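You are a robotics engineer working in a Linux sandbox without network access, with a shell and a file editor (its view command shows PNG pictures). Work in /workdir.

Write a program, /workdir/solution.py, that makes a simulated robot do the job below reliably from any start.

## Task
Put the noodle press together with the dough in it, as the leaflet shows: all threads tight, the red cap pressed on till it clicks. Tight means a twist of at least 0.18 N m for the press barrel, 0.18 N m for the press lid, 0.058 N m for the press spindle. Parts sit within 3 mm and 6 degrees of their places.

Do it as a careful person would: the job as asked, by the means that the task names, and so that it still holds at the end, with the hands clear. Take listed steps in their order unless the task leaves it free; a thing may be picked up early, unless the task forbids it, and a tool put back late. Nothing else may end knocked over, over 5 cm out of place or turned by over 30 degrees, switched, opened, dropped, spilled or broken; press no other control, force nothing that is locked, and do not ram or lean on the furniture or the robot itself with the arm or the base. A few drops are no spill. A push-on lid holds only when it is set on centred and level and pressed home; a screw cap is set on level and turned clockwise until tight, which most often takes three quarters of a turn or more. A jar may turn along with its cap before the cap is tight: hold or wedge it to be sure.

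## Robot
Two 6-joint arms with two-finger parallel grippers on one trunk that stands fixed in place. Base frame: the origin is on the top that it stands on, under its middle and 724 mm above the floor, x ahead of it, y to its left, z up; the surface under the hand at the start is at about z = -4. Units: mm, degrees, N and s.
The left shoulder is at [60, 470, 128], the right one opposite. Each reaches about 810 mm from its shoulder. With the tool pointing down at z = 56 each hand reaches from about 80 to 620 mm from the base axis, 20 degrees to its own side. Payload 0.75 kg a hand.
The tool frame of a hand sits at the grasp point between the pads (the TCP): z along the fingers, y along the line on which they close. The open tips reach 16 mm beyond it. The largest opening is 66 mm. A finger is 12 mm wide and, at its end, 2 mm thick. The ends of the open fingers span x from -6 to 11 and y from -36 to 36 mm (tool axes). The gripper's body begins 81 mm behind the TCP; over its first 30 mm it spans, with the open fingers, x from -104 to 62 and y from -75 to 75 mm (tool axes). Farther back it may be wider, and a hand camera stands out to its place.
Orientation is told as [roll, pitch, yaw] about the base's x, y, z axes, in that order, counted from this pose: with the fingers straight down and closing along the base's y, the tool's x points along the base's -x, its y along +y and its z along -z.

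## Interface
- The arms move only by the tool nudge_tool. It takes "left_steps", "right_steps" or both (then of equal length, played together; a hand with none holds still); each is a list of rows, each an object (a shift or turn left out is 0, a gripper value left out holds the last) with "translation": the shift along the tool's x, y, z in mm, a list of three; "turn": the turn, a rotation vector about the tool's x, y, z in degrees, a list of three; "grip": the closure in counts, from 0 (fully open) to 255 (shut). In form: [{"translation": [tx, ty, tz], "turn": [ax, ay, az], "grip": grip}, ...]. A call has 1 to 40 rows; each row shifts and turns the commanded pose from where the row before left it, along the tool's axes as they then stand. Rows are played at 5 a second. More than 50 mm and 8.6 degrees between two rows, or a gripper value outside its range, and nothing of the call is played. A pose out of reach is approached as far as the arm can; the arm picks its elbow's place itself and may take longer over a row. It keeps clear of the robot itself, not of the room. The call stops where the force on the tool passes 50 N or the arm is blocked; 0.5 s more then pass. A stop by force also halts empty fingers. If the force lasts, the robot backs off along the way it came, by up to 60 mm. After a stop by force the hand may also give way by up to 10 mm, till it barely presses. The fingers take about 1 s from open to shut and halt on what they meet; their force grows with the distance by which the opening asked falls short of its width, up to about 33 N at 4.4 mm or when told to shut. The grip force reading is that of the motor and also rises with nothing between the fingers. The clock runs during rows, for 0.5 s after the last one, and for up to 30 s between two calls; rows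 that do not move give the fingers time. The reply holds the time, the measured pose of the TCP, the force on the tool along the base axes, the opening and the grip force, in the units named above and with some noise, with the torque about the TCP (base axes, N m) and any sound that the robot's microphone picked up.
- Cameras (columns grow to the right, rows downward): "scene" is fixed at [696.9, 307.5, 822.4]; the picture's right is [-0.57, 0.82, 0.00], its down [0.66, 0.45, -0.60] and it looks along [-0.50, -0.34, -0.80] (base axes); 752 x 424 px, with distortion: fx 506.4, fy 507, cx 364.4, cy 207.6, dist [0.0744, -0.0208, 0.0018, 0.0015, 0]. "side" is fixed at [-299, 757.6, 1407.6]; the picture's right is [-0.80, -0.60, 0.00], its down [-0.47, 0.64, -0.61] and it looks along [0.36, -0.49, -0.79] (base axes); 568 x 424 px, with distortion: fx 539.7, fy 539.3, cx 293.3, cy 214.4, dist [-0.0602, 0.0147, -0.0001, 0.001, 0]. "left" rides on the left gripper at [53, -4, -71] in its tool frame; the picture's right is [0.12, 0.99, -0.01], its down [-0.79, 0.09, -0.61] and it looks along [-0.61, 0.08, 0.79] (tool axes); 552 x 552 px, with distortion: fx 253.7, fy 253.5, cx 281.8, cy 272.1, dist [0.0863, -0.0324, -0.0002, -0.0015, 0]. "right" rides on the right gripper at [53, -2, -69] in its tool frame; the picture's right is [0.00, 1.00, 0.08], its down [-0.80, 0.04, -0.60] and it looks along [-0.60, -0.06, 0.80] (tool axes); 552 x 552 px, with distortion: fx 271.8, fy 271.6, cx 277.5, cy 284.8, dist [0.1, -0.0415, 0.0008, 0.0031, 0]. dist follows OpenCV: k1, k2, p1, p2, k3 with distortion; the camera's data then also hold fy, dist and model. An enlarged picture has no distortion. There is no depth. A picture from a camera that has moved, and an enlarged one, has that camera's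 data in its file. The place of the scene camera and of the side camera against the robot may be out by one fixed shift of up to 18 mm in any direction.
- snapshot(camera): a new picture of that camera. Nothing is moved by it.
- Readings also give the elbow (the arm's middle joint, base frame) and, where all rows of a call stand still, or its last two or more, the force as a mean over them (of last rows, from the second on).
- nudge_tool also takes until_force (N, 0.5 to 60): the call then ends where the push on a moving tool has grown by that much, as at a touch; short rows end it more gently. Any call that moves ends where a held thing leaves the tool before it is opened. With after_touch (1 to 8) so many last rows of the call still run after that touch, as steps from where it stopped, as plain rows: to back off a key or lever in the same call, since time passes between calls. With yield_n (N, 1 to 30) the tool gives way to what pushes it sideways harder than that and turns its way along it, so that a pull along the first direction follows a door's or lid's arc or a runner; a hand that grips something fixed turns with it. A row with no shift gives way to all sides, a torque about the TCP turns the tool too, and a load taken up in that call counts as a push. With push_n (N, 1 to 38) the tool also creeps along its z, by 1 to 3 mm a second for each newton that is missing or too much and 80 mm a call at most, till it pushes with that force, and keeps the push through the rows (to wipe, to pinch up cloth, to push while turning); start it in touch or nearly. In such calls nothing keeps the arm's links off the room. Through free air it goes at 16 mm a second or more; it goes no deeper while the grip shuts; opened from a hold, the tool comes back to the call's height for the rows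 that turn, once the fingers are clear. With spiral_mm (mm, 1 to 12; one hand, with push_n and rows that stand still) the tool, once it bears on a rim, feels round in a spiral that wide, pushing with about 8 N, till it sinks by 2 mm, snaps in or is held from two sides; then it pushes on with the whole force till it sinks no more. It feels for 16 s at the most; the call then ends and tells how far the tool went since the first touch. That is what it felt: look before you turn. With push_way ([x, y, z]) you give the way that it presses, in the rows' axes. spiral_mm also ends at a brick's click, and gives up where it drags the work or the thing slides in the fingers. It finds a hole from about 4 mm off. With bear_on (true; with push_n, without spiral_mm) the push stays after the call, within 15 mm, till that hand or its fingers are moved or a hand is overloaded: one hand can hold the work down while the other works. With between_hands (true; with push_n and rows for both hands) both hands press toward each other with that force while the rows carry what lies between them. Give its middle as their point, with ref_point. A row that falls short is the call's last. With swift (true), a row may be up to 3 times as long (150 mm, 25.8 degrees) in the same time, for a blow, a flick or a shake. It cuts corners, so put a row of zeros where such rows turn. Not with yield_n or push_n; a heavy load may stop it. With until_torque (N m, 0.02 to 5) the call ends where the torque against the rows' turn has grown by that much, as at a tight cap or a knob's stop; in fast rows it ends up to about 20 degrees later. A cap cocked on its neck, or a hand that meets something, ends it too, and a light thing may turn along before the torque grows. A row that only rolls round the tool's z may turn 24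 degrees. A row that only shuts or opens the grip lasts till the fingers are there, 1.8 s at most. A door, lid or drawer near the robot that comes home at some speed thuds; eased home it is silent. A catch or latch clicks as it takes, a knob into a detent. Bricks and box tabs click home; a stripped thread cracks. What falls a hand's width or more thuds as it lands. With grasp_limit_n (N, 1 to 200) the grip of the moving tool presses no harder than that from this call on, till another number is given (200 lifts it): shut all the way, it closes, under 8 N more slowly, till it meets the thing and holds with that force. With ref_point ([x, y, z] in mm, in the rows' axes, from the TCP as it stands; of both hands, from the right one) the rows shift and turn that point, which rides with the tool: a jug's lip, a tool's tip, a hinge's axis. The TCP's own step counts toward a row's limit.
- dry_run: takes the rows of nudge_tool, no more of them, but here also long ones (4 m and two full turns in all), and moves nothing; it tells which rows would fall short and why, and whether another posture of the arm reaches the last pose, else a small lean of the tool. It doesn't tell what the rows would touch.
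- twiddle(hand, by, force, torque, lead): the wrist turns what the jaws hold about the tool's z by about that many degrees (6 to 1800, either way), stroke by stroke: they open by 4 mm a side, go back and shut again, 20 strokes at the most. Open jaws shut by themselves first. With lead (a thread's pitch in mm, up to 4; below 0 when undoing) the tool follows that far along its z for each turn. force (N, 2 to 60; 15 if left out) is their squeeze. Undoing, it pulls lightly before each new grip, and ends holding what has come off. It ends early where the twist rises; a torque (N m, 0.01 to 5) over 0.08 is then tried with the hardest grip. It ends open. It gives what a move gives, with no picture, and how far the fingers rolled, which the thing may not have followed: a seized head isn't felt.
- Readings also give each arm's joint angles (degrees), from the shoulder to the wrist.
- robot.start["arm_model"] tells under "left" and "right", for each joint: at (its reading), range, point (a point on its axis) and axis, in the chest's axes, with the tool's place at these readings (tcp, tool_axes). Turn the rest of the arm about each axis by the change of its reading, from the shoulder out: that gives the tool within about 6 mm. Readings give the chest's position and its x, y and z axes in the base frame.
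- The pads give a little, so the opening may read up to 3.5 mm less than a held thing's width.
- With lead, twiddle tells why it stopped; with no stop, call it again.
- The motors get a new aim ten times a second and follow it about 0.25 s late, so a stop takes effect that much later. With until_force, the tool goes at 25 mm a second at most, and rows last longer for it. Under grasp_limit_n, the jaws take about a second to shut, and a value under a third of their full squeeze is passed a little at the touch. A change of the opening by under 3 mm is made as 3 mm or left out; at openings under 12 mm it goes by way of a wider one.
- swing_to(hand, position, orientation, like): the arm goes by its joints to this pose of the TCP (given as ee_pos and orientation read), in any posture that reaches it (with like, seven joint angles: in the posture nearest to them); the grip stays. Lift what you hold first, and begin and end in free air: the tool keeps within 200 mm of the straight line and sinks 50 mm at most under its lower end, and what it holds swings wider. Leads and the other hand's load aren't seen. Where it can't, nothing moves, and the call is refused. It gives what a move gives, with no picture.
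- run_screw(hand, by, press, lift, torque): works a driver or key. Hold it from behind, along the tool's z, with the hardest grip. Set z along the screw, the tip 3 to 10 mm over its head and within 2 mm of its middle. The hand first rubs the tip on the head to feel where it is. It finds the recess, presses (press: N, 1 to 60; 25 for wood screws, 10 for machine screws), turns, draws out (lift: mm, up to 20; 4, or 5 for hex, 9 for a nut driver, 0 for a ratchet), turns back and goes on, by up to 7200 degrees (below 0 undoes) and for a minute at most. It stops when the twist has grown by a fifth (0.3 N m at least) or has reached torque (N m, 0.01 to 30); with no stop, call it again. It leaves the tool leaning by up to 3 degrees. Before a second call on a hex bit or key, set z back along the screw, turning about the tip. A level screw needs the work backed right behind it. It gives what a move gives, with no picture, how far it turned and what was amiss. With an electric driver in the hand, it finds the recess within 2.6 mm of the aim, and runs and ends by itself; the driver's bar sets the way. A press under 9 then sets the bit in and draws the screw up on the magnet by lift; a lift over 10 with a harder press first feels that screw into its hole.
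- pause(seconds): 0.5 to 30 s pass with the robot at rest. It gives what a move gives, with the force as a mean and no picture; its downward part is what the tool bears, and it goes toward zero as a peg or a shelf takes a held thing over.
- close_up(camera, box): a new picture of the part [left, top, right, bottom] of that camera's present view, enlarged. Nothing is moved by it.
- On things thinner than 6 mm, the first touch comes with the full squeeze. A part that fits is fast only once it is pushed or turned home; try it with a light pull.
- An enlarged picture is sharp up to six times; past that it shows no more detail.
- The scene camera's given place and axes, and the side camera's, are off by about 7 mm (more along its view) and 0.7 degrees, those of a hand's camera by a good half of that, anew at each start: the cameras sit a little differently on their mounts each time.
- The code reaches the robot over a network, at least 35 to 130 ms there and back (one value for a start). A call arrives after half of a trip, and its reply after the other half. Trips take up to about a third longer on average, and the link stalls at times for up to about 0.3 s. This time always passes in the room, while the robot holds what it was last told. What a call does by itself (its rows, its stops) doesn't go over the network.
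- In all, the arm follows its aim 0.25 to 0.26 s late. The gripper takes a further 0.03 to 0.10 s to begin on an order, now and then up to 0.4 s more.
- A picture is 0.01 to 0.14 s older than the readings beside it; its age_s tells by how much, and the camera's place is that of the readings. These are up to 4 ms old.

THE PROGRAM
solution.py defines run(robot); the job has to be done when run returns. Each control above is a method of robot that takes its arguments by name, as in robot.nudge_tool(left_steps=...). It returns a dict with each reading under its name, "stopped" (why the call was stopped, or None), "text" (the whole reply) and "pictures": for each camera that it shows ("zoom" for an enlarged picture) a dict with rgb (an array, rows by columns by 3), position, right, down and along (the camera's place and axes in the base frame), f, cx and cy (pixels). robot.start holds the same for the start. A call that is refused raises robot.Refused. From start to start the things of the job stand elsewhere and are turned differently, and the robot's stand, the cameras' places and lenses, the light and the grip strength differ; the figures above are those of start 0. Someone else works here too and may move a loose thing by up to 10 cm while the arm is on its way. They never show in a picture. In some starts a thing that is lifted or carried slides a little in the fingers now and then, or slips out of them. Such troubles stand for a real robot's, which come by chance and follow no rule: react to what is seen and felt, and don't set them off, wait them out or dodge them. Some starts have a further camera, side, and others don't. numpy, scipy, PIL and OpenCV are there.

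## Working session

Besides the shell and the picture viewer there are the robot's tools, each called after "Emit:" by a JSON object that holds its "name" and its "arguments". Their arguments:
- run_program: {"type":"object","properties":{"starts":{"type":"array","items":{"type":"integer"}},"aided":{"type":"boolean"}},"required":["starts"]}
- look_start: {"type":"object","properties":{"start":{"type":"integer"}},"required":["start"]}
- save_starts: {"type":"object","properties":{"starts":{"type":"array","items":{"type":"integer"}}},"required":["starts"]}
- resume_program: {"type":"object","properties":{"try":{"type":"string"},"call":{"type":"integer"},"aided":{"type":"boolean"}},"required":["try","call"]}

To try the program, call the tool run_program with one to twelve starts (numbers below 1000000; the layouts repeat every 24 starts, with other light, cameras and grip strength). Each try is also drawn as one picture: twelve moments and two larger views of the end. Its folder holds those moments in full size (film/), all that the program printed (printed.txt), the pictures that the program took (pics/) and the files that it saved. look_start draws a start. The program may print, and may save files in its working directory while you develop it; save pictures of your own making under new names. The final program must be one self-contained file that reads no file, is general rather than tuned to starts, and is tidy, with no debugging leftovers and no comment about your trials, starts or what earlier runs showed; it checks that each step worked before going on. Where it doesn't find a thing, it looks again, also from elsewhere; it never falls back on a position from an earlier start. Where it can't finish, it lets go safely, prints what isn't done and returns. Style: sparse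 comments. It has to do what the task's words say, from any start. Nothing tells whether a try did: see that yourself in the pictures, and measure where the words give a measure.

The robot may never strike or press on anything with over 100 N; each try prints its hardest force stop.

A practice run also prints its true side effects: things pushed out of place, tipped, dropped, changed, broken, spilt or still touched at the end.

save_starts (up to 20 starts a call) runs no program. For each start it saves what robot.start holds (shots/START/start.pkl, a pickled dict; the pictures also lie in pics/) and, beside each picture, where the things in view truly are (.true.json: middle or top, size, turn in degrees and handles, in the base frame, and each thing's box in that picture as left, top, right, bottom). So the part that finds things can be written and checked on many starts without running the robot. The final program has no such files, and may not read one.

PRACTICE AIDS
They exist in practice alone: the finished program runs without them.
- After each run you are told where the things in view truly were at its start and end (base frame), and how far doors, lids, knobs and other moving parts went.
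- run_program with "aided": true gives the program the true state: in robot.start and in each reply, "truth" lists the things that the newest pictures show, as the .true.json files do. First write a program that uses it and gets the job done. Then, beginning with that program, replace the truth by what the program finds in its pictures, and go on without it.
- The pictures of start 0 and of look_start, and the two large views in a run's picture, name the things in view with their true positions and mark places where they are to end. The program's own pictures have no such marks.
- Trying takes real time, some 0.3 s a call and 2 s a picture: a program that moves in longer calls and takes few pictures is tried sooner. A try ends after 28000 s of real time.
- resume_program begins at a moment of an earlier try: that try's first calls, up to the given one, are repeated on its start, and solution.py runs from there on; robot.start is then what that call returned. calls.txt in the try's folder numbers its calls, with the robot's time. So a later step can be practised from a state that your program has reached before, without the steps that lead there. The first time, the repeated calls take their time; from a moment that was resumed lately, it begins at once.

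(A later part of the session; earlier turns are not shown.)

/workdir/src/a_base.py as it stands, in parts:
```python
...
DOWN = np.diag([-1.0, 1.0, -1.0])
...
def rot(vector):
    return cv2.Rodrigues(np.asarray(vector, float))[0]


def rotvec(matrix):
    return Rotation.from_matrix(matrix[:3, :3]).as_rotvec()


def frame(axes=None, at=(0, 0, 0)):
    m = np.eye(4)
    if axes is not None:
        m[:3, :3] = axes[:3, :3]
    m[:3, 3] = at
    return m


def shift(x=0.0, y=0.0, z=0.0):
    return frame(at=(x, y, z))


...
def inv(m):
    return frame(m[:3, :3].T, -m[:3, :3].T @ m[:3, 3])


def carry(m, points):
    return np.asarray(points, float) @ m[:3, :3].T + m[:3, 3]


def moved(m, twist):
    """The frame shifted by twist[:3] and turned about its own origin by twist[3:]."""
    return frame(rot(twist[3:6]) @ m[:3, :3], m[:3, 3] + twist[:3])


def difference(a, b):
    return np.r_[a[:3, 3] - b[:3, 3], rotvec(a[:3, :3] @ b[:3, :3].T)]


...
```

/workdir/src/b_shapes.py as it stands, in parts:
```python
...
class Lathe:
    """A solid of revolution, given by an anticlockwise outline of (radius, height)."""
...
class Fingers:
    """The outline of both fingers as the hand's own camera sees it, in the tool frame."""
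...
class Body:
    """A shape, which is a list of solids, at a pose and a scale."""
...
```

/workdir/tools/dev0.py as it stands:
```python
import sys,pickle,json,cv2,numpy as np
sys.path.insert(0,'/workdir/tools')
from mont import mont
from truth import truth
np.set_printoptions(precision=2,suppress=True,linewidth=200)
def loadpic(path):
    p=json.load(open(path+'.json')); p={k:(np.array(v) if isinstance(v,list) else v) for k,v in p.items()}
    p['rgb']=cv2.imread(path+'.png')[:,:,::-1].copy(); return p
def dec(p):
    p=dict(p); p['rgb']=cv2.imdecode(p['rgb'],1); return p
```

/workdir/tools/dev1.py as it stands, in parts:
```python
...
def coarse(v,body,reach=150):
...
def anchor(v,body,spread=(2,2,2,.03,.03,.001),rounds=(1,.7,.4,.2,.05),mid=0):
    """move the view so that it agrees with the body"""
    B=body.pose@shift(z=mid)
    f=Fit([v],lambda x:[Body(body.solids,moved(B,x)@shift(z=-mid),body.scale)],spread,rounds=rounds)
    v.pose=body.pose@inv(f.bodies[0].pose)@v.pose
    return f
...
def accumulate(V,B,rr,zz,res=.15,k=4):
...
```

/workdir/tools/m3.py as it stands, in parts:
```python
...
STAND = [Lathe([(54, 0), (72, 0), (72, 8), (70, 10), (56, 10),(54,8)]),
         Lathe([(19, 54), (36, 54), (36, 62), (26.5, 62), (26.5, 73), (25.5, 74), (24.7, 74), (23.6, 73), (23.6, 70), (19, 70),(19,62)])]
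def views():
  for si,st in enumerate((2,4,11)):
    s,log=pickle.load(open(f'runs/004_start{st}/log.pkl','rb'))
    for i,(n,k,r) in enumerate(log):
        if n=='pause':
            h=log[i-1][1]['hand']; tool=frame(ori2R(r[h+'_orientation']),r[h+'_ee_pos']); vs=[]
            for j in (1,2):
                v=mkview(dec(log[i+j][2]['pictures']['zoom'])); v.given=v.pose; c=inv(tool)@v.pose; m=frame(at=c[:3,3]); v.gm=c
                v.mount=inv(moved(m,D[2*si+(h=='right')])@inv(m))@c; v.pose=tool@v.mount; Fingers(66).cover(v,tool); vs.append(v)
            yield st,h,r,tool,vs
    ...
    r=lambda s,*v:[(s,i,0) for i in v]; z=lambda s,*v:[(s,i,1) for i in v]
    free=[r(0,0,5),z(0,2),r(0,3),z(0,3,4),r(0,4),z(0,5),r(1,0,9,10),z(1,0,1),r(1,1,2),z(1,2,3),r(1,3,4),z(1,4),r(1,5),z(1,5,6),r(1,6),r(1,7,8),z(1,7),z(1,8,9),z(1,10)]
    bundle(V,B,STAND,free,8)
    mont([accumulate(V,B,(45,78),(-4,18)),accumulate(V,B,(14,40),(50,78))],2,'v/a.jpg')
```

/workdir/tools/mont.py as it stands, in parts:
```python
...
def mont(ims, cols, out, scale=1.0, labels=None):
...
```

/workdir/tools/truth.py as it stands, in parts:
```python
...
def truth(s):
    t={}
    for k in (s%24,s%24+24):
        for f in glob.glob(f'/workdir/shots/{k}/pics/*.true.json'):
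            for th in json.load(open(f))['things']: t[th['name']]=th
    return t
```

View /workdir/v/a.jpg

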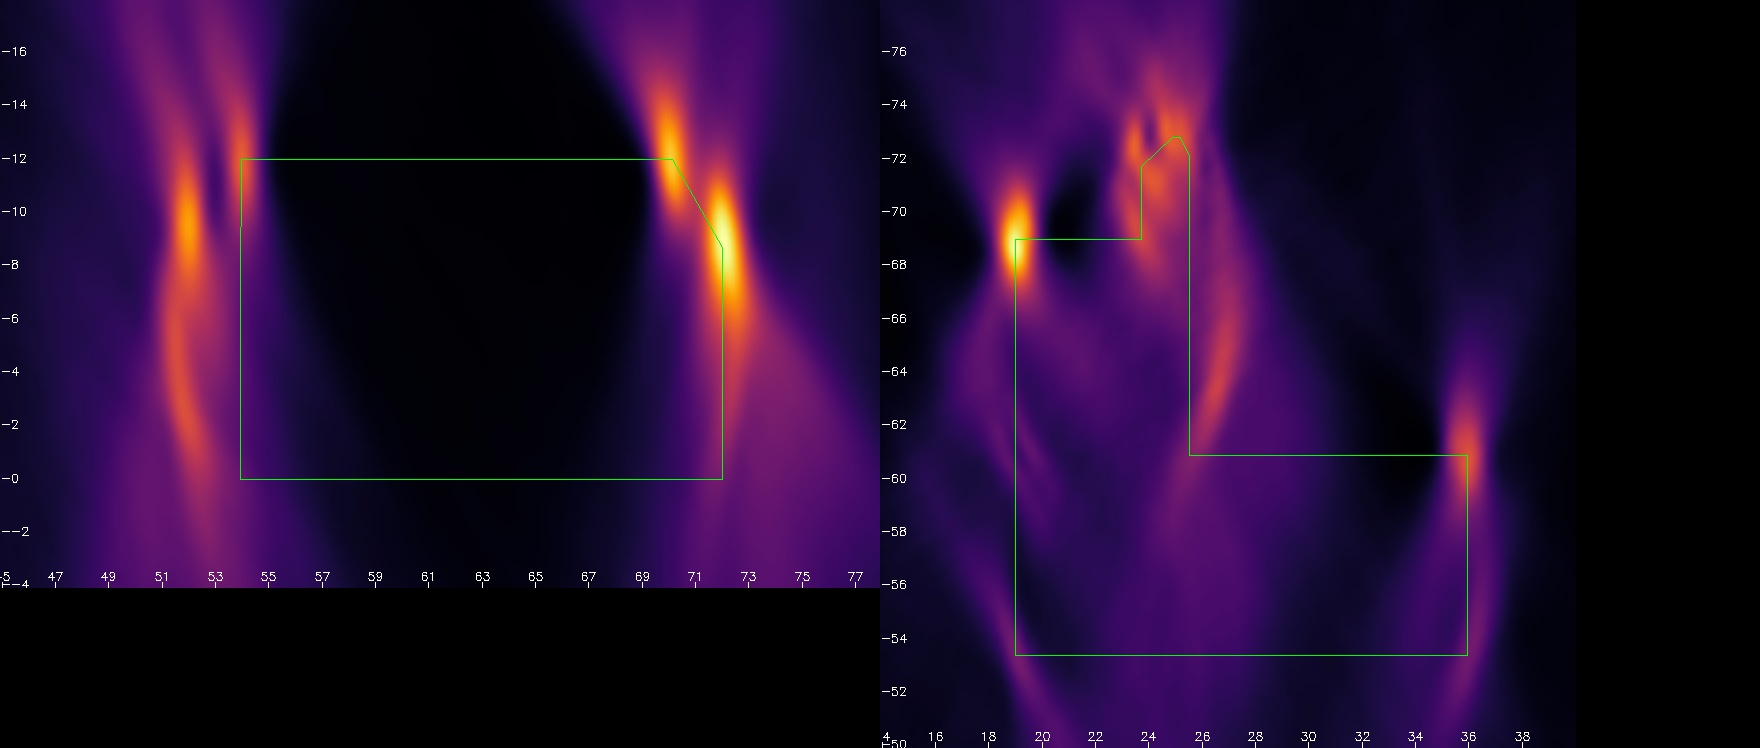

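```bash
cd /workdir && python3 - <<'E'
p='tools/m3.py'; s=open(p).read()
a=s.index('STAND = ');b=s.index('def views')
s=s[:a]+'''STAND = [Lathe([(52, 0), (72, 0), (72, 10), (70, 13), (54, 13),(52,10)]),
         Lathe([(19, 54), (36, 54), (36, 62), (26.5, 62), (26.5, 72.5), (25.5, 74), (24.8, 74), (23.6, 72.8), (23.6, 70), (19, 70),(19,62)])]
'''+s[b:]
s=s.replace("free=[r(0,0,5),","free=[z(0,0,1),r(0,0,5),").replace(",z(1,8,9),",",")
s=s[:s.index('    mont([acc')]
open(p,'w').write(s)
E
python3 tools/m3.py
cat > tools/m4.py <<'E'
from m3 import *
O=[]
for n,(st,h,r,tool,vs) in enumerate(views()):
    T=truth(st); t=T['noodle press stand']; b=Body(STAND,shift(*t['centre'][:2],t['foot_top_z'][0]),T['beech board']['size'][0]/820)
    coarse(vs[0],b,45); v=vs[1]; v.pose=vs[0].pose
    f=anchor(v,b,(2,2,3,.03,.03,.001),mid=30);f=anchor(v,b,(1,1,2,.02,.02,.001),rounds=(.5,.2,.05),mid=30)
    if f.support>.5 and f.count>350: O.append(dict(st=st,h=h,r={k:x for k,x in r.items() if k not in('pictures','text')},tool=tool,mount=v.mount,gm=v.gm,cam=v.pose,obj=b.pose@shift(z=30),info=f.information,sup=f.support))
pickle.dump(O,open('v/obs.pkl','wb')); print(len(O),n, np.median([o['sup'] for o in O]))
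E
time python3 tools/m4.py
cat > tools/m5.py <<'E'
from dev1 import *
from scipy.optimize import least_squares
O=pickle.load(open('v/obs.pkl','rb'))
def fk(q,sg):
    m=shift(60,470*sg,128.0); F=[]
    for a,d,x in zip((-sg*Z,Y,Y,-sg*Z,Y,-sg*Z),((0,0,0),(0,0,0),(59.55,0,300),(0,0,200),(0,0,100),(0,0,104.8)),q):
        m=m@frame(rot(a*x),d);F.append((m[:3,:3]@a,m[:3,3]))
    return m@shift(z=94.92),F
def jac(q,sg):
    m,F=fk(q,sg); return m,np.array([np.r_[np.cross(a,m[:3,3]-p),a] for a,p in F]).T
for o in O:
    sg=o['sg']=1 if o['h']=='left' else -1; q=np.radians(o['r'][o['h']+'_joint angles'])[[0,1,3,4,5,6]]
    m,J=jac(q,sg); w=np.r_[[1/.03]*3,[1/.0005]*3]
    o['q']=q+np.linalg.lstsq(np.vstack([J*w[:,None],np.eye(6)/.0005]),np.r_[difference(o['tool'],m)*w,np.zeros(6)],rcond=None)[0]
    m,F=fk(o['q'],sg)
    com=[(F[1][1]*.3+F[2][1]*.7,.8,1),(F[2][1]*.5+F[3][1]*.5,.32,2),(F[3][1]*.5+F[4][1]*.5,.41,3),(F[4][1]*.5+F[5][1]*.5,.12,4),(carry(m,[-10,0,-110]),.6,5)]
    o['g']=np.array([sum(np.cross(c-p,-Z*9.81*ms)@a for c,ms,k in com if k>=i)/1000 for i,(a,p) in enumerate(F)])
def res(o,dq,dm,do):
    cam=fk(o['q']+dq,o['sg'])[0]@moved(o['mount'],dm)
    rel=inv(o['cam'])@o['obj']; rel[:3,3]*=1+do[3]/1000
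    m=cam@rel; return np.r_[m[:3,3]-o['obj'][:3,3]-do[:3],np.degrees(m[:2,2])]
if __name__=='__main__':
  for st in (2,4,11):
    for h in('left','right'):
        S=[o for o in O if o['st']==st and o['h']==h]
        r0=np.array([res(o,0,np.zeros(6),np.zeros(4)) for o in S]); print(st,h,len(S),'raw',r0.mean(0),r0.std(0))
        def f(x): return np.array([res(o,np.radians(x[:6]+x[6:12]*o['g']),x[12:18]*[1,1,1,.0175,.0175,.0175],x[18:]) for o in S])
        s=least_squares(lambda x:np.r_[(f(x)/[.5,.5,.5,.2,.2]).ravel(),x/np.r_[[3]*6,[2]*6,[2]*3,[.3]*3,[.4]*3,2]],np.zeros(22),loss='soft_l1')
        print('  off',s.x[:6],'flex',s.x[6:12],'\n  mount',s.x[12:18],s.x[18:],'res',f(s.x).std(0),np.median(abs(f(s.x)),0))
E
time python3 tools/m5.py
```

```text
68
[(51.93, 3.48), (72.0, 3.48), (72.0, 9.89), (70.07, 13.14), (53.95, 13.14), (51.93, 10.66)]
[(19.0, 54.34), (35.9, 54.34), (35.9, 61.95), (25.49, 61.95), (25.49, 73.03), (25.15, 73.95), (24.83, 73.95), (23.76, 72.67), (23.76, 70.0), (19.0, 70.0), (19.0, 61.41)]
204 206 0.710217027619028
2 left 19 raw [ 6.51 18.61 -7.06 -0.71 -4.34] [4.23 2.31 3.7  0.47 0.15]
  off [ 0.31 -1.21 -1.03  2.66 -2.78  0.65] flex [ 0.    0.07  0.27  1.54 -0.31  0.26] 
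  mount [-0.2   0.28  4.08  0.11 -0.07 -0.01] [ 0.24 -6.13  0.15 -1.23] res [2.88 0.45 0.4  0.1  0.11] [0.4  0.26 0.26 0.08 0.07]
2 right 46 raw [ 9.76 -7.08 -3.21 -2.63  3.06] [3.25 2.67 3.53 0.36 0.24]
  off [-0.99 -1.05  0.98  3.8  -0.88  0.84] flex [-0.    0.04 -0.16  0.29 -0.03 -0.32] 
  mount [-0.14 -0.25  1.2  -0.2   0.04  0.01] [ 0.37  3.2   0.07 -0.69] res [0.33 0.41 0.42 0.1  0.13] [0.18 0.2  0.23 0.08 0.1 ]
4 left 42 raw [ 6.25 -6.93 -1.08 -2.97 -0.2 ] [2.12 3.51 4.   0.27 0.61]
  off [-1.57 -0.2   0.82  2.57  1.66 -0.33] flex [-0.   -0.02 -0.19 -0.18  0.09 -0.18] 
  mount [-0.35 -0.36 -0.05  0.02  0.11  0.01] [-0.19  0.38 -0.21 -1.81] res [0.19 0.17 0.24 0.09 0.09] [0.15 0.12 0.19 0.07 0.06]
4 right 30 raw [10.35  5.13  2.27 -3.54  0.24] [3.5  3.42 5.69 0.39 0.79]
  off [-1.73 -0.11 -0.67  3.43  1.73 -2.32] flex [ 0.    0.    0.13 -0.22 -0.33  0.14] 
  mount [-0.05 -0.42  0.81 -0.12 -0.04 -0.01] [-0.04 -0.08  0.02 -2.12] res [0.18 0.22 0.29 0.1  0.1 ] [0.12 0.18 0.22 0.07 0.09]
11 left 40 raw [ 9.31  3.46 -0.27 -2.72 -1.83] [2.49 2.54 4.4  0.26 0.41]
  off [-1.25 -0.59  1.15  3.38 -0.05  0.13] flex [-0.    0.02 -0.19  0.28  0.36 -0.02] 
  mount [-0.07 -0.28  1.96  0.05 -0.09  0.  ] [ 0.21 -0.41 -0.   -3.24] res [0.19 0.23 0.46 0.11 0.2 ] [0.13 0.18 0.24 0.07 0.11]
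11 right 27 raw [ -9.84 -13.34   0.09   4.77   0.23] [2.86 5.75 8.03 0.49 0.89]
  off [ 2.24  0.71 -0.69 -4.06 -3.09 -0.62] flex [-0.   -0.01  0.16 -0.3  -0.19 -0.01] 
  mount [ 0.16  0.4  -0.06  0.07 -0.1  -0.02] [ 0.29  2.8   0.1  -3.69] res [0.29 0.35 0.76 0.09 0.12] [0.2  0.15 0.19 0.11 0.06]
real	0m36.390s
user	0m36.826s
sys	0m0.252s

real	0m7.797s
user	0m7.955s
sys	0m0.024s
```

```bash
cd /workdir
cat > src/x2.py <<'E'
import pickle
def ori2R(o): return Rotation.from_euler('xyz',o,degrees=True).as_matrix()@DOWN
def R2ori(R): return Rotation.from_matrix(R[:3,:3]@DOWN).as_euler('xyz',degrees=True)
def fk(q,sg):
    m=shift(60,470*sg,128.0); F=[]
    for a,d,x in zip((-sg*Z,Y,Y,-sg*Z,Y,-sg*Z),((0,0,0),(0,0,0),(59.55,0,300),(0,0,200),(0,0,100),(0,0,104.8)),q):
        m=m@frame(rot(a*x),d);F.append((m[:3,:3]@a,m[:3,3]))
    return m@shift(z=94.92),F
def run(robot):
    log=[];rng=np.random.default_rng(1)
    for h,sg in (('left',1),('right',-1)):
        for q0 in ([50,20,60,0,100,0],[35,-10,105,5,85,60],[55,33,50,-5,97,-60],[20,5,95,0,60,20]):
            qc=np.radians(q0); m=fk(qc,sg)[0]
            r=robot.swing_to(hand=h,position=m[:3,3].tolist(),orientation=R2ori(m).tolist()); log.append((h,qc,r,'s'))
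            d=np.ones(6)
            for i in range(36):
                if i%9==0: d=-d if i%18 else rng.choice([-1,1],6)
                qc=qc+np.radians(d*[.15,.3,.25,.2,.2,.3]*(3 if i%9==8 else 1)); n=fk(qc,sg)[0]; e=inv(m)@n; m=n
                r=robot.nudge_tool(**{h+'_steps':[{'translation':e[:3,3].tolist(),'turn':np.degrees(rotvec(e)).tolist()},{},{}]}); log.append((h,qc,r,'n'))
    s=dict(robot.start); s.pop('pictures')
    pickle.dump((s,log),open('log.pkl','wb'))
E
cat src/a_base.py src/x2.py > solution.py; python3 - <<'E'
import pickle,numpy as np
for st in range(0,40,3):
    r=pickle.load(open(f'/workdir/shots/{st}/start.pkl','rb'));print(r['arm_model']['left']['point'][1],r['arm_model']['right']['point'][1],r['chest position'],r['left_ee_pos'],r['right_ee_pos'],list(r['pictures']))
E
```

```text
[60.0, 470.0, 0.0] [60.0, -470.0, 0.0] [-0.0, 0.1, 128.1] [333.8, 116.8, 269.8] [355.3, -217.3, 235.8] ['scene', 'right', 'left', 'side']
[60.0, 470.0, 0.0] [60.0, -470.0, 0.0] [-0.1, -0.0, 128.0] [341.0, 90.6, 239.2] [279.8, -217.7, 303.2] ['scene', 'right', 'left', 'side']
[60.0, 470.0, 0.0] [60.0, -470.0, 0.0] [-0.1, -0.0, 128.2] [339.7, 91.9, 233.3] [299.2, -188.8, 265.8] ['scene', 'right', 'left', 'side']
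[60.0, 470.0, 0.0] [60.0, -470.0, 0.0] [-0.0, 0.1, 128.0] [350.0, 46.9, 237.4] [297.4, -191.6, 273.6] ['scene', 'right', 'left', 'side']
[60.0, 470.0, 0.0] [60.0, -470.0, 0.0] [0.0, -0.1, 128.0] [396.0, 469.3, 274.5] [380.7, -420.2, 281.5] ['scene', 'right', 'left', 'side']
[60.0, 470.0, 0.0] [60.0, -470.0, 0.0] [-0.1, -0.2, 128.1] [278.2, 75.2, 268.0] [396.2, -292.8, 239.5] ['scene', 'right', 'left', 'side']
[60.0, 470.0, 0.0] [60.0, -470.0, 0.0] [-0.1, 0.1, 128.0] [273.6, 94.1, 287.9] [369.2, -248.7, 240.6] ['scene', 'right', 'left', 'side']
[60.0, 470.0, 0.0] [60.0, -470.0, 0.0] [-0.0, 0.0, 128.1] [344.7, 75.8, 257.3] [315.0, -158.1, 235.6] ['scene', 'right', 'left', 'side']
[60.0, 470.0, 0.0] [60.0, -470.0, 0.0] [-0.2, -0.0, 127.8] [332.9, 117.5, 234.8] [302.0, -182.5, 284.1] ['scene', 'right', 'left', 'side']
[60.0, 470.0, 0.0] [60.0, -470.0, 0.0] [-0.1, 0.0, 128.1] [341.6, 88.6, 239.5] [287.1, -207.3, 294.6] ['scene', 'right', 'left', 'side']
[60.0, 470.0, 0.0] [60.0, -470.0, 0.0] [0.1, -0.1, 127.8] [349.7, 42.2, 232.8] [304.7, -179.1, 275.0] ['scene', 'right', 'left', 'side']
[60.0, 470.0, 0.0] [60.0, -470.0, 0.0] [-0.2, -0.1, 128.0] [286.7, 29.2, 237.6] [378.8, -320.0, 262.8] ['scene', 'right', 'left', 'side']
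[60.0, 470.0, 0.0] [60.0, -470.0, 0.0] [-0.0, 0.1, 128.0] [394.7, 469.5, 232.2] [333.1, -311.2, 238.9] ['scene', 'right', 'left', 'side']
[60.0, 470.0, 0.0] [60.0, -470.0, 0.0] [0.1, -0.0, 128.0] [336.7, 104.9, 238.5] [339.2, -243.9, 261.0] ['scene', 'right', 'left', 'side']
```

Emit:
{"name": "run_program", "arguments": {"starts": [2,29]}}

```text
start 2: the program ran to its end; ended at 358 s after 296 calls; force stops 0; side effects: none; picture: runs/005_start2/film.png
truly, at the start (base frame, mm): noodle press stand middle [343.0, -61.0, 47.0], turned 5.0 degrees; brass noodle die middle [214.0, 89.0, 16.0], turned -26.0 degrees; noodle dough middle [482.0, 29.0, 36.0], turned -49.0 degrees; white piston middle [222.0, 203.0, 24.0], turned -62.0 degrees; black cross handle middle [316.0, -270.0, 26.0], turned 90.0 degrees; press barrel middle [452.0, 265.0, 40.0], turned -63.0 degrees; press lid middle [370.0, -181.0, 26.0], turned -115.0 degrees; press spindle middle [421.0, -266.0, 56.0], turned 99.0 degrees; red end cap middle [278.0, 153.0, 19.0], turned 11.0 degrees; beech board middle [357.0, -27.0, 16.0], turned -90.0 degrees; noodle press leaflet middle [621.0, -42.0, 133.0], turned -90.0 degrees
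truly, at the end (base frame, mm): noodle press stand middle [343.0, -61.0, 47.0], turned 5.0 degrees; brass noodle die middle [214.0, 89.0, 16.0], turned -26.0 degrees; noodle dough middle [482.0, 29.0, 36.0], turned -49.0 degrees; white piston middle [222.0, 203.0, 24.0], turned -62.0 degrees; black cross handle middle [316.0, -270.0, 26.0], turned 90.0 degrees; press barrel middle [452.0, 265.0, 40.0], turned -63.0 degrees; press lid middle [370.0, -181.0, 26.0], turned -115.0 degrees; press spindle middle [421.0, -266.0, 56.0], turned 99.0 degrees; red end cap middle [278.0, 153.0, 19.0], turned 11.0 degrees; napkin middle [662.0, 422.0, 21.0], its own corners [[618.0, 306.0, 9.0], [655.0, 385.0, 0.0], [696.0, 512.0, 0.0], [610.0, 397.0, 26.0]], 17% lying open; noodle press leaflet middle [621.0, -42.0, 133.0], turned -90.0 degrees; beech board middle [357.0, -27.0, 16.0], turned -90.0 degrees

start 29: the program ran to its end; ended at 375 s after 296 calls; force stops 0; side effects: none; picture: runs/005_start29/film.png
truly, at the start (base frame, mm): noodle press stand middle [393.0, 1.0, 40.0], turned -79.0 degrees; brass noodle die middle [214.0, -124.0, 9.0], turned 89.0 degrees; noodle dough middle [416.0, 346.0, 28.0], turned 125.0 degrees; white piston middle [259.0, 249.0, 17.0], turned -70.0 degrees; black cross handle middle [302.0, -246.0, 18.0], turned 94.0 degrees; press barrel middle [378.0, 143.0, 32.0], turned -2.0 degrees; press lid middle [392.0, -120.0, 19.0], turned -51.0 degrees; press spindle middle [452.0, -257.0, 48.0], turned -107.0 degrees; red end cap middle [212.0, 135.0, 12.0], turned 149.0 degrees; beech board middle [360.0, -8.0, 9.0], turned -92.0 degrees; noodle press leaflet middle [631.0, -40.0, 126.0], turned -92.0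 degrees
truly, at the end (base frame, mm): noodle press stand middle [393.0, 1.0, 40.0], turned -79.0 degrees; brass noodle die middle [214.0, -124.0, 9.0], turned 89.0 degrees; noodle dough middle [416.0, 346.0, 28.0], turned 125.0 degrees; white piston middle [259.0, 249.0, 17.0], turned -70.0 degrees; black cross handle middle [302.0, -246.0, 18.0], turned 94.0 degrees; press barrel middle [378.0, 143.0, 32.0], turned -2.0 degrees; press lid middle [392.0, -120.0, 19.0], turned -51.0 degrees; press spindle middle [452.0, -257.0, 48.0], turned -107.0 degrees; red end cap middle [212.0, 135.0, 12.0], turned 149.0 degrees; napkin middle [676.0, 433.0, 14.0], its own corners [[630.0, 318.0, 3.0], [668.0, 396.0, -6.0], [713.0, 522.0, -6.0], [624.0, 410.0, 19.0]], 17% lying open; noodle press leaflet middle [631.0, -40.0, 126.0], turned -92.0 degrees; beech board middle [360.0, -8.0, 9.0], turned -92.0 degrees
```

```bash
cd /workdir; cat > tools/m6.py <<'E'
from m5 import *
from m3 import ori2R
def est(r,h):
    sg=1 if h=='left' else -1; q=np.radians(r[h+'_joint angles'])[[0,1,3,4,5,6]]
    m,J=jac(q,sg); w=np.r_[[1/.06]*3,[1/.0007]*3]
    q=q+np.linalg.lstsq(np.vstack([J*w[:,None],np.eye(6)/.0005]),np.r_[difference(frame(ori2R(r[h+'_orientation']),r[h+'_ee_pos']),m)*w,np.zeros(6)],rcond=None)[0]
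    m,F=fk(q,sg)
    com=[(F[1][1]*.3+F[2][1]*.7,.8,1),(F[2][1]*.5+F[3][1]*.5,.32,2),(F[3][1]*.5+F[4][1]*.5,.41,3),(F[4][1]*.5+F[5][1]*.5,.12,4),(carry(m,[-10,0,-110]),.6,5)]
    return q,np.array([sum(np.cross(c-p,-Z*9.81*ms)@a for c,ms,k in com if k>=i)/1000 for i,(a,p) in enumerate(F)])
im=np.full((6*170,1800,3),255,np.uint8)
for si,st in enumerate((2,29)):
    s,log=pickle.load(open(f'runs/005_start{st}/log.pkl','rb'))
    E=[]
    for i,(h,qc,r,k) in enumerate(log):
        q,g=est(r,h); E.append((np.degrees(qc),np.degrees(q),g))
    E=np.array(E)
    for j in range(6):
        y0=j*170+(85 if j not in(1,2) else 30); k=55 if j==1 else 90 if j==2 else 150
        cv2.line(im,(0,y0),(1800,y0),(0,0,0))
        cv2.polylines(im,[np.int32(np.c_[np.arange(len(E))*6,y0-(E[:,0,j]-E[:,1,j])*k])],False,((255,0,0),(0,0,255))[si])
        for h in(0,1):
            e=E[148*h:148*h+148]; dq=np.diff(e[:,1,j]); dc=np.diff(e[:,0,j]); ok=(dq/dc>.6)&(abs(dc)<1); y=(e[1:,0,j]-e[1:,1,j])[ok]; g=e[1:,2,j][ok]; sg=np.sign(dc[ok])
            A=np.c_[g,sg,sg*abs(g),0*g+1]; x=np.linalg.lstsq(A,y,rcond=None)[0]; print(st,h,j,ok.sum(),['%.3f'%a for a in x],'res %.3f'%(y-A@x).std(),'g %.2f %.2f'%(g.min(),g.max()))
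cv2.imwrite('v/a.png',im)
E
python3 tools/m6.py
```

```text
2 0 0 78 ['0.000', '0.240', '0.000', '0.015'] res 0.091 g 0.00 0.00
2 1 0 71 ['0.000', '0.216', '0.000', '-0.007'] res 0.119 g 0.00 0.00
2 0 1 65 ['-0.185', '0.050', '0.094', '0.132'] res 0.162 g 3.28 7.69
2 1 1 67 ['-0.138', '0.071', '0.080', '-0.159'] res 0.147 g 3.66 7.68
2 0 2 74 ['-0.310', '-3.235', '0.991', '0.512'] res 0.280 g 3.40 3.69
2 1 2 73 ['1.162', '-1.513', '0.513', '-4.692'] res 0.301 g 3.40 3.60
2 0 3 91 ['-2.021', '0.088', '0.116', '0.029'] res 0.122 g -0.03 0.04
2 1 3 87 ['-1.292', '0.057', '-1.444', '0.058'] res 0.111 g -0.02 0.04
2 0 4 87 ['-0.514', '-0.009', '0.562', '-0.045'] res 0.198 g -0.01 0.30
2 1 4 89 ['-0.270', '0.027', '-0.017', '0.013'] res 0.178 g -0.02 0.24
2 0 5 92 ['8.652', '0.192', '-0.159', '0.016'] res 0.154 g -0.01 0.01
2 1 5 83 ['-16.063', '0.221', '11.193', '0.060'] res 0.154 g -0.00 0.01
29 0 0 71 ['0.000', '0.335', '0.000', '0.007'] res 0.081 g 0.00 0.00
29 1 0 62 ['0.000', '0.313', '0.000', '0.022'] res 0.087 g 0.00 0.00
29 0 1 73 ['-0.143', '0.207', '0.064', '-0.093'] res 0.096 g 3.30 7.68
29 1 1 65 ['-0.174', '0.179', '0.063', '0.021'] res 0.119 g 3.67 7.69
29 0 2 79 ['0.003', '-0.504', '0.241', '-0.612'] res 0.177 g 3.40 3.72
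29 1 2 68 ['-1.140', '-2.020', '0.672', '3.421'] res 0.197 g 3.40 3.60
29 0 3 84 ['-1.847', '0.090', '-1.892', '0.002'] res 0.106 g -0.02 0.04
29 1 3 88 ['-2.388', '0.067', '0.471', '0.009'] res 0.134 g -0.02 0.04
29 0 4 87 ['-0.895', '0.001', '0.278', '0.032'] res 0.162 g -0.01 0.30
29 1 4 79 ['-0.382', '0.003', '-0.118', '-0.033'] res 0.173 g -0.01 0.24
29 0 5 91 ['-2.386', '0.243', '15.587', '0.044'] res 0.133 g -0.01 0.01
29 1 5 83 ['10.142', '0.303', '-0.982', '0.061'] res 0.142 g -0.00 0.01
```

View /workdir/v/a.png

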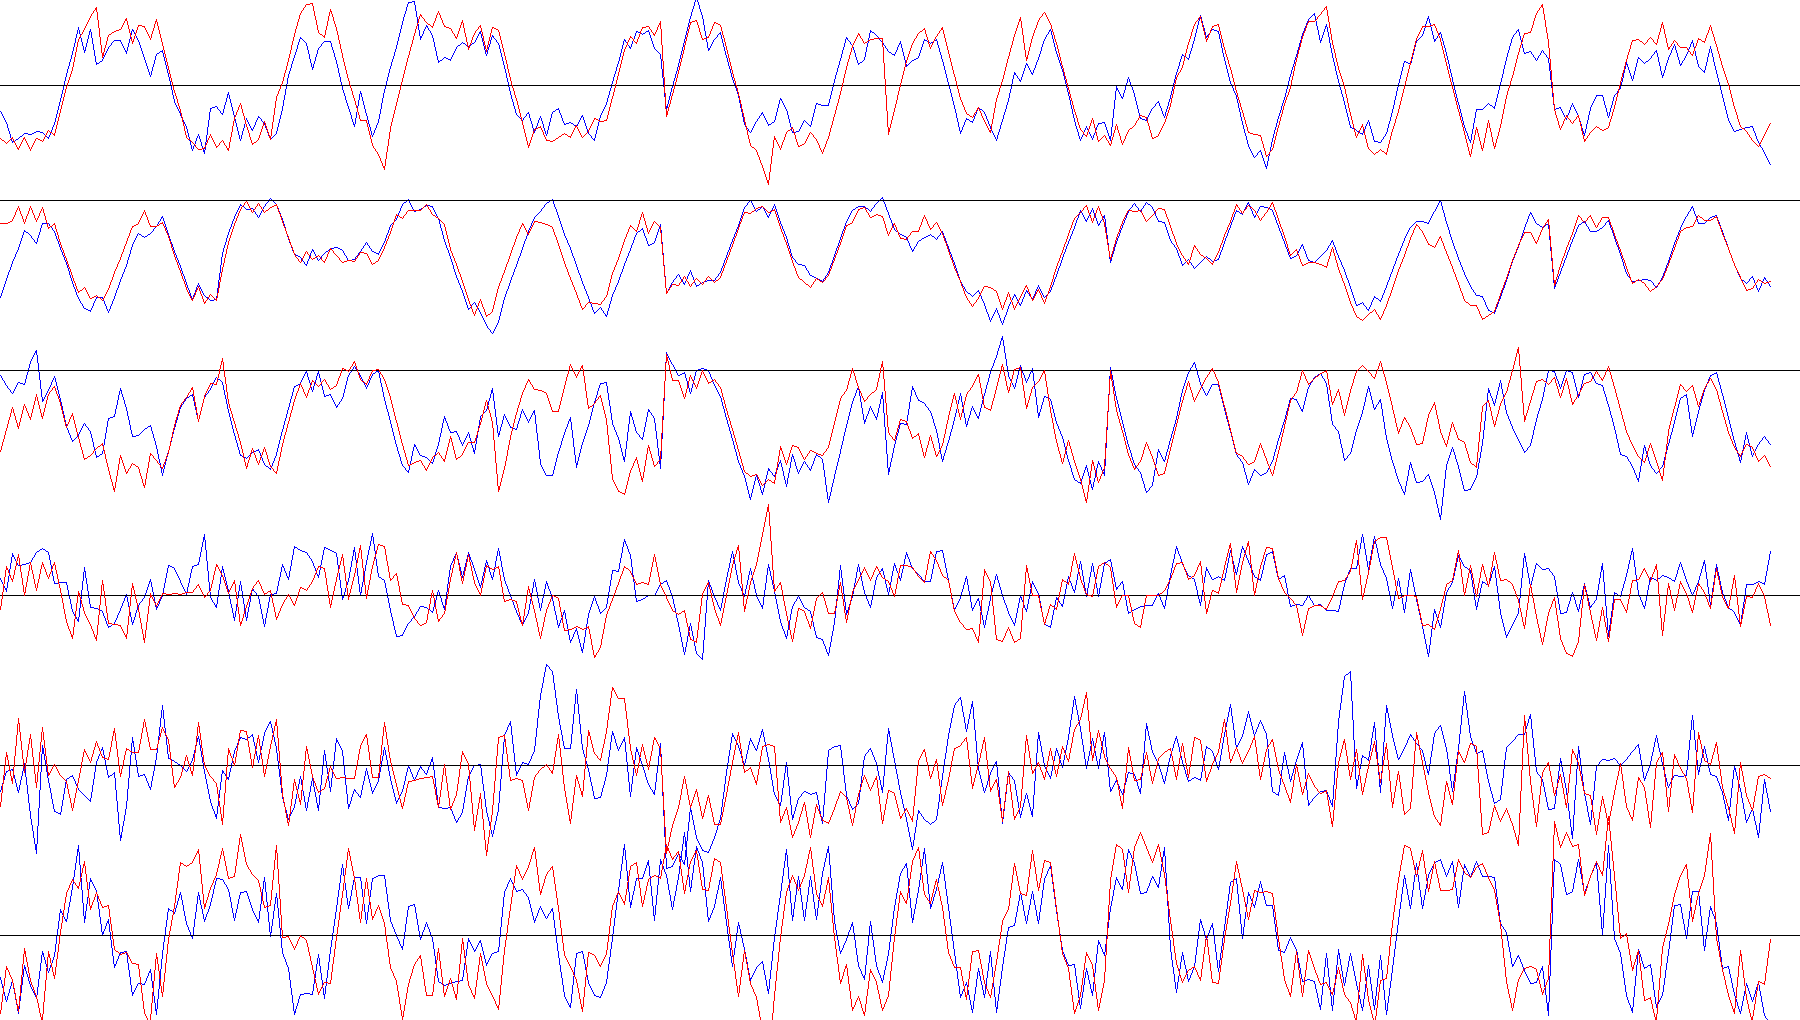

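```bash
cd /workdir && sed -i 's/^im=np.full/if __name__!="__main__": raise SystemExit\nim=np.full/' tools/m6.py && python3 - <<'E'
import sys; sys.path.insert(0,'tools')
exec(open('tools/m6.py').read().split('if __name__')[0])
s,log=pickle.load(open('runs/005_start29/log.pkl','rb'))
qp=None
for i,(h,qc,r,k) in enumerate(log[:60]):
    q,g=est(r,h)
    if k=='n' and (i<20 or i>37): print(i,'%.1f'%(r['t']-t),np.degrees(qc-cp),np.degrees(q-qp),np.array(r[h+'_ee_pos'])-fk(qc,1)[0][:3,3],r[h+'_mean force'])
    qp=q;cp=qc;t=r['t']
E
```

```text
1 1.2 [-0.15  0.3   0.25  0.2  -0.2  -0.3 ] [-0.12  0.29  0.01 -0.09 -0.56 -0.61] [-2.32 -1.05 -6.75] [-4.2, 4.01, -1.43]
2 1.3 [-0.15  0.3   0.25  0.2  -0.2  -0.3 ] [-0.19  0.25 -0.    0.3   0.01 -0.21] [-2.5  -0.91 -5.08] [-1.58, 0.67, 1.58]
3 1.2 [-0.15  0.3   0.25  0.2  -0.2  -0.3 ] [-0.07  0.04  0.49  0.02 -0.63 -0.09] [-2.25 -1.2  -4.31] [0.39, -1.89, 3.6]
4 1.3 [-0.15  0.3   0.25  0.2  -0.2  -0.3 ] [-0.23  0.62 -0.02  0.47  0.16 -0.72] [-2.49 -1.42 -5.44] [-3.0, 1.97, 0.35]
5 1.2 [-0.15  0.3   0.25  0.2  -0.2  -0.3 ] [-0.06 -0.02  0.41 -0.02 -0.46 -0.09] [-2.51 -1.26 -3.76] [0.38, -1.78, 3.55]
6 1.2 [-0.15  0.3   0.25  0.2  -0.2  -0.3 ] [-0.23  0.58 -0.03  0.39  0.16 -0.19] [-2.51 -1.22 -4.49] [-1.51, 0.72, 1.68]
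7 1.4 [-0.15  0.3   0.25  0.2  -0.2  -0.3 ] [-0.13  0.05  0.52  0.02 -0.6  -0.11] [-2.09 -1.11 -3.92] [-0.56, -1.09, 3.15]
8 1.2 [-0.15  0.3   0.25  0.2  -0.2  -0.3 ] [-0.22  0.68 -0.02  0.3   0.11 -0.79] [-1.75 -1.12 -5.54] [-2.73, 1.74, 0.49]
9 1.3 [-0.45  0.9   0.75  0.6  -0.6  -0.9 ] [-0.42  0.81  0.66  0.49 -0.67 -0.72] [-1.51 -1.21 -4.42] [0.07, -1.66, 3.42]
10 1.2 [ 0.15 -0.3  -0.25 -0.2   0.2   0.3 ] [-0.02  0.06 -0.06 -0.01  0.28 -0.  ] [-1.21 -0.52 -8.19] [-4.4, 4.2, -1.53]
11 1.2 [ 0.15 -0.3  -0.25 -0.2   0.2   0.3 ] [-0.   -0.01  0.02  0.    0.24  0.04] [ -1.19   0.24 -11.77] [-4.43, 4.54, -3.92]
12 1.3 [ 0.15 -0.3  -0.25 -0.2   0.2   0.3 ] [ 0.03  0.   -0.41 -0.08  0.39  0.21] [ -0.55   0.38 -13.34] [-3.8, 5.06, -4.43]
13 1.2 [ 0.15 -0.3  -0.25 -0.2   0.2   0.3 ] [-0.05  0.    0.02 -0.51 -0.    0.36] [  1.71   1.89 -17.22] [1.8, -1.0, -2.54]
14 1.3 [ 0.15 -0.3  -0.25 -0.2   0.2   0.3 ] [ 0.08 -0.4  -0.01 -0.06 -0.01  0.12] [  1.69   1.88 -17.69] [4.35, -3.58, -1.21]
15 1.2 [ 0.15 -0.3  -0.25 -0.2   0.2   0.3 ] [ 0.07 -0.09 -0.3  -0.12  0.29  0.62] [  2.19   1.94 -19.06] [1.71, -0.53, -3.51]
16 1.3 [ 0.15 -0.3  -0.25 -0.2   0.2   0.3 ] [ 0.08 -0.36 -0.33 -0.1   0.06  0.19] [  2.91   1.38 -18.24] [3.45, -3.03, -2.04]
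17 1.2 [ 0.15 -0.3  -0.25 -0.2   0.2   0.3 ] [ 0.48 -0.21 -0.3  -0.59  0.3   0.4 ] [  1.95   0.5  -18.71] [2.62, -1.5, -3.17]
18 1.2 [ 0.45 -0.9  -0.75 -0.6   0.6   0.9 ] [ 0.31 -1.11 -0.46 -0.32  0.61  0.88] [  1.57   1.19 -18.51] [2.19, -1.24, -3.2]
19 1.3 [ 0.15  0.3  -0.25 -0.2   0.2  -0.3 ] [ 0.12  0.   -0.   -0.2  -0.   -0.  ] [  1.41   1.73 -17.43] [1.79, -1.08, -2.83]
38 1.2 [-0.15  0.3  -0.25 -0.2   0.2   0.3 ] [-0.09 -0.19  0.24 -0.08 -0.31  0.5 ] [-1.45 -1.77 -6.01] [2.87, -3.06, 0.68]
39 1.3 [-0.15  0.3  -0.25 -0.2   0.2   0.3 ] [-0.36 -0.03 -0.03 -0.28  0.31  0.29] [-2.01  0.33 -5.36] [0.19, -0.41, -0.12]
40 1.2 [-0.15  0.3  -0.25 -0.2   0.2   0.3 ] [-0.25  0.03 -0.03  0.1  -0.04  0.01] [-2.57  0.12 -5.  ] [-1.76, 0.46, -0.39]
41 1.3 [-0.15  0.3  -0.25 -0.2   0.2   0.3 ] [-0.    0.16  0.04 -0.32  0.21  0.5 ] [-3.93  0.61 -5.73] [-4.86, 2.43, -3.08]
42 1.2 [-0.15  0.3  -0.25 -0.2   0.2   0.3 ] [-0.02  0.5  -0.47 -0.32  0.44  0.37] [-3.88  0.28 -5.67] [-6.02, 3.43, -3.68]
43 1.3 [-0.15  0.3  -0.25 -0.2   0.2   0.3 ] [-0.19  0.14 -0.07 -0.26 -0.01  0.34] [-3.83  0.66 -5.7 ] [-5.61, 2.98, -3.42]
44 1.2 [-0.15  0.3  -0.25 -0.2   0.2   0.3 ] [-0.27  0.47 -0.45 -0.11  0.47  0.48] [-3.58  0.82 -5.63] [-5.36, 3.17, -3.44]
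45 1.3 [-0.15  0.3  -0.25 -0.2   0.2   0.3 ] [-0.04  0.2  -0.03 -0.22  0.    0.29] [-4.13  0.58 -6.16] [-5.97, 3.06, -2.79]
46 1.2 [-0.45  0.9  -0.75 -0.6   0.6   0.9 ] [-0.73  0.85 -0.68 -0.41  0.42  0.5 ] [-3.45  1.11 -6.23] [-6.04, 3.17, -3.69]
47 1.3 [ 0.15 -0.3   0.25  0.2  -0.2  -0.3 ] [ 0.05  0.   -0.07  0.1   0.3   0.31] [-3.01  1.87 -6.21] [-5.38, 2.84, -3.3]
48 1.2 [ 0.15 -0.3   0.25  0.2  -0.2  -0.3 ] [ 0.    0.    0.    0.14  0.01 -0.3 ] [-1.87  2.33 -6.59] [-1.46, 0.64, -1.22]
49 1.2 [ 0.15 -0.3   0.25  0.2  -0.2  -0.3 ] [-0.02 -0.    0.01  0.27 -0.5  -0.21] [ 0.57  1.58 -7.06] [4.29, -3.3, 1.4]
50 1.3 [ 0.15 -0.3   0.25  0.2  -0.2  -0.3 ] [ 0.01 -0.15  0.06  0.08 -0.03 -0.39] [ 1.62  2.22 -6.93] [6.91, -3.92, 2.49]
51 1.2 [ 0.15 -0.3   0.25  0.2  -0.2  -0.3 ] [ 0.09 -0.5   0.41  0.22 -0.59 -0.27] [ 2.17  2.16 -6.7 ] [7.05, -3.74, 2.4]
52 1.3 [ 0.15 -0.3   0.25  0.2  -0.2  -0.3 ] [ 0.14 -0.16  0.06  0.14 -0.   -0.12] [ 2.52  2.18 -6.47] [6.95, -3.77, 2.38]
53 1.2 [ 0.15 -0.3   0.25  0.2  -0.2  -0.3 ] [ 0.34 -0.39  0.31  0.1  -0.1  -0.12] [ 1.47  2.01 -6.33] [7.08, -3.77, 2.38]
54 1.3 [ 0.15 -0.3   0.25  0.2  -0.2  -0.3 ] [ 0.18 -0.17  0.18  0.21 -0.22 -0.38] [ 1.83  1.52 -6.7 ] [6.79, -3.82, 2.73]
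55 1.2 [ 0.45 -0.9   0.75  0.6  -0.6  -0.9 ] [ 0.26 -1.14  0.86  0.86 -0.75 -0.89] [ 1.72  1.72 -5.87] [6.73, -3.89, 2.34]
56 1.3 [-0.15 -0.3   0.25  0.2   0.2   0.3 ] [-0.02 -0.19  0.2   0.01  0.28 -0.01] [ 1.74  1.66 -6.22] [6.17, -3.04, 1.32]
57 1.2 [-0.15 -0.3   0.25  0.2   0.2   0.3 ] [ 0.03 -0.17  0.07  0.03  0.19  0.01] [ 2.27  0.82 -5.97] [6.48, -3.67, 1.63]
58 1.3 [-0.15 -0.3   0.25  0.2   0.2   0.3 ] [ 0.01 -0.33  0.28  0.5   0.21 -0.  ] [ 1.   -0.62 -5.82] [5.89, -4.51, 2.13]
59 1.2 [-0.15 -0.3   0.25  0.2   0.2   0.3 ] [-0.02 -0.29  0.14  0.04  0.21  0.5 ] [ 1.24 -0.95 -5.36] [6.03, -4.58, 1.71]
```

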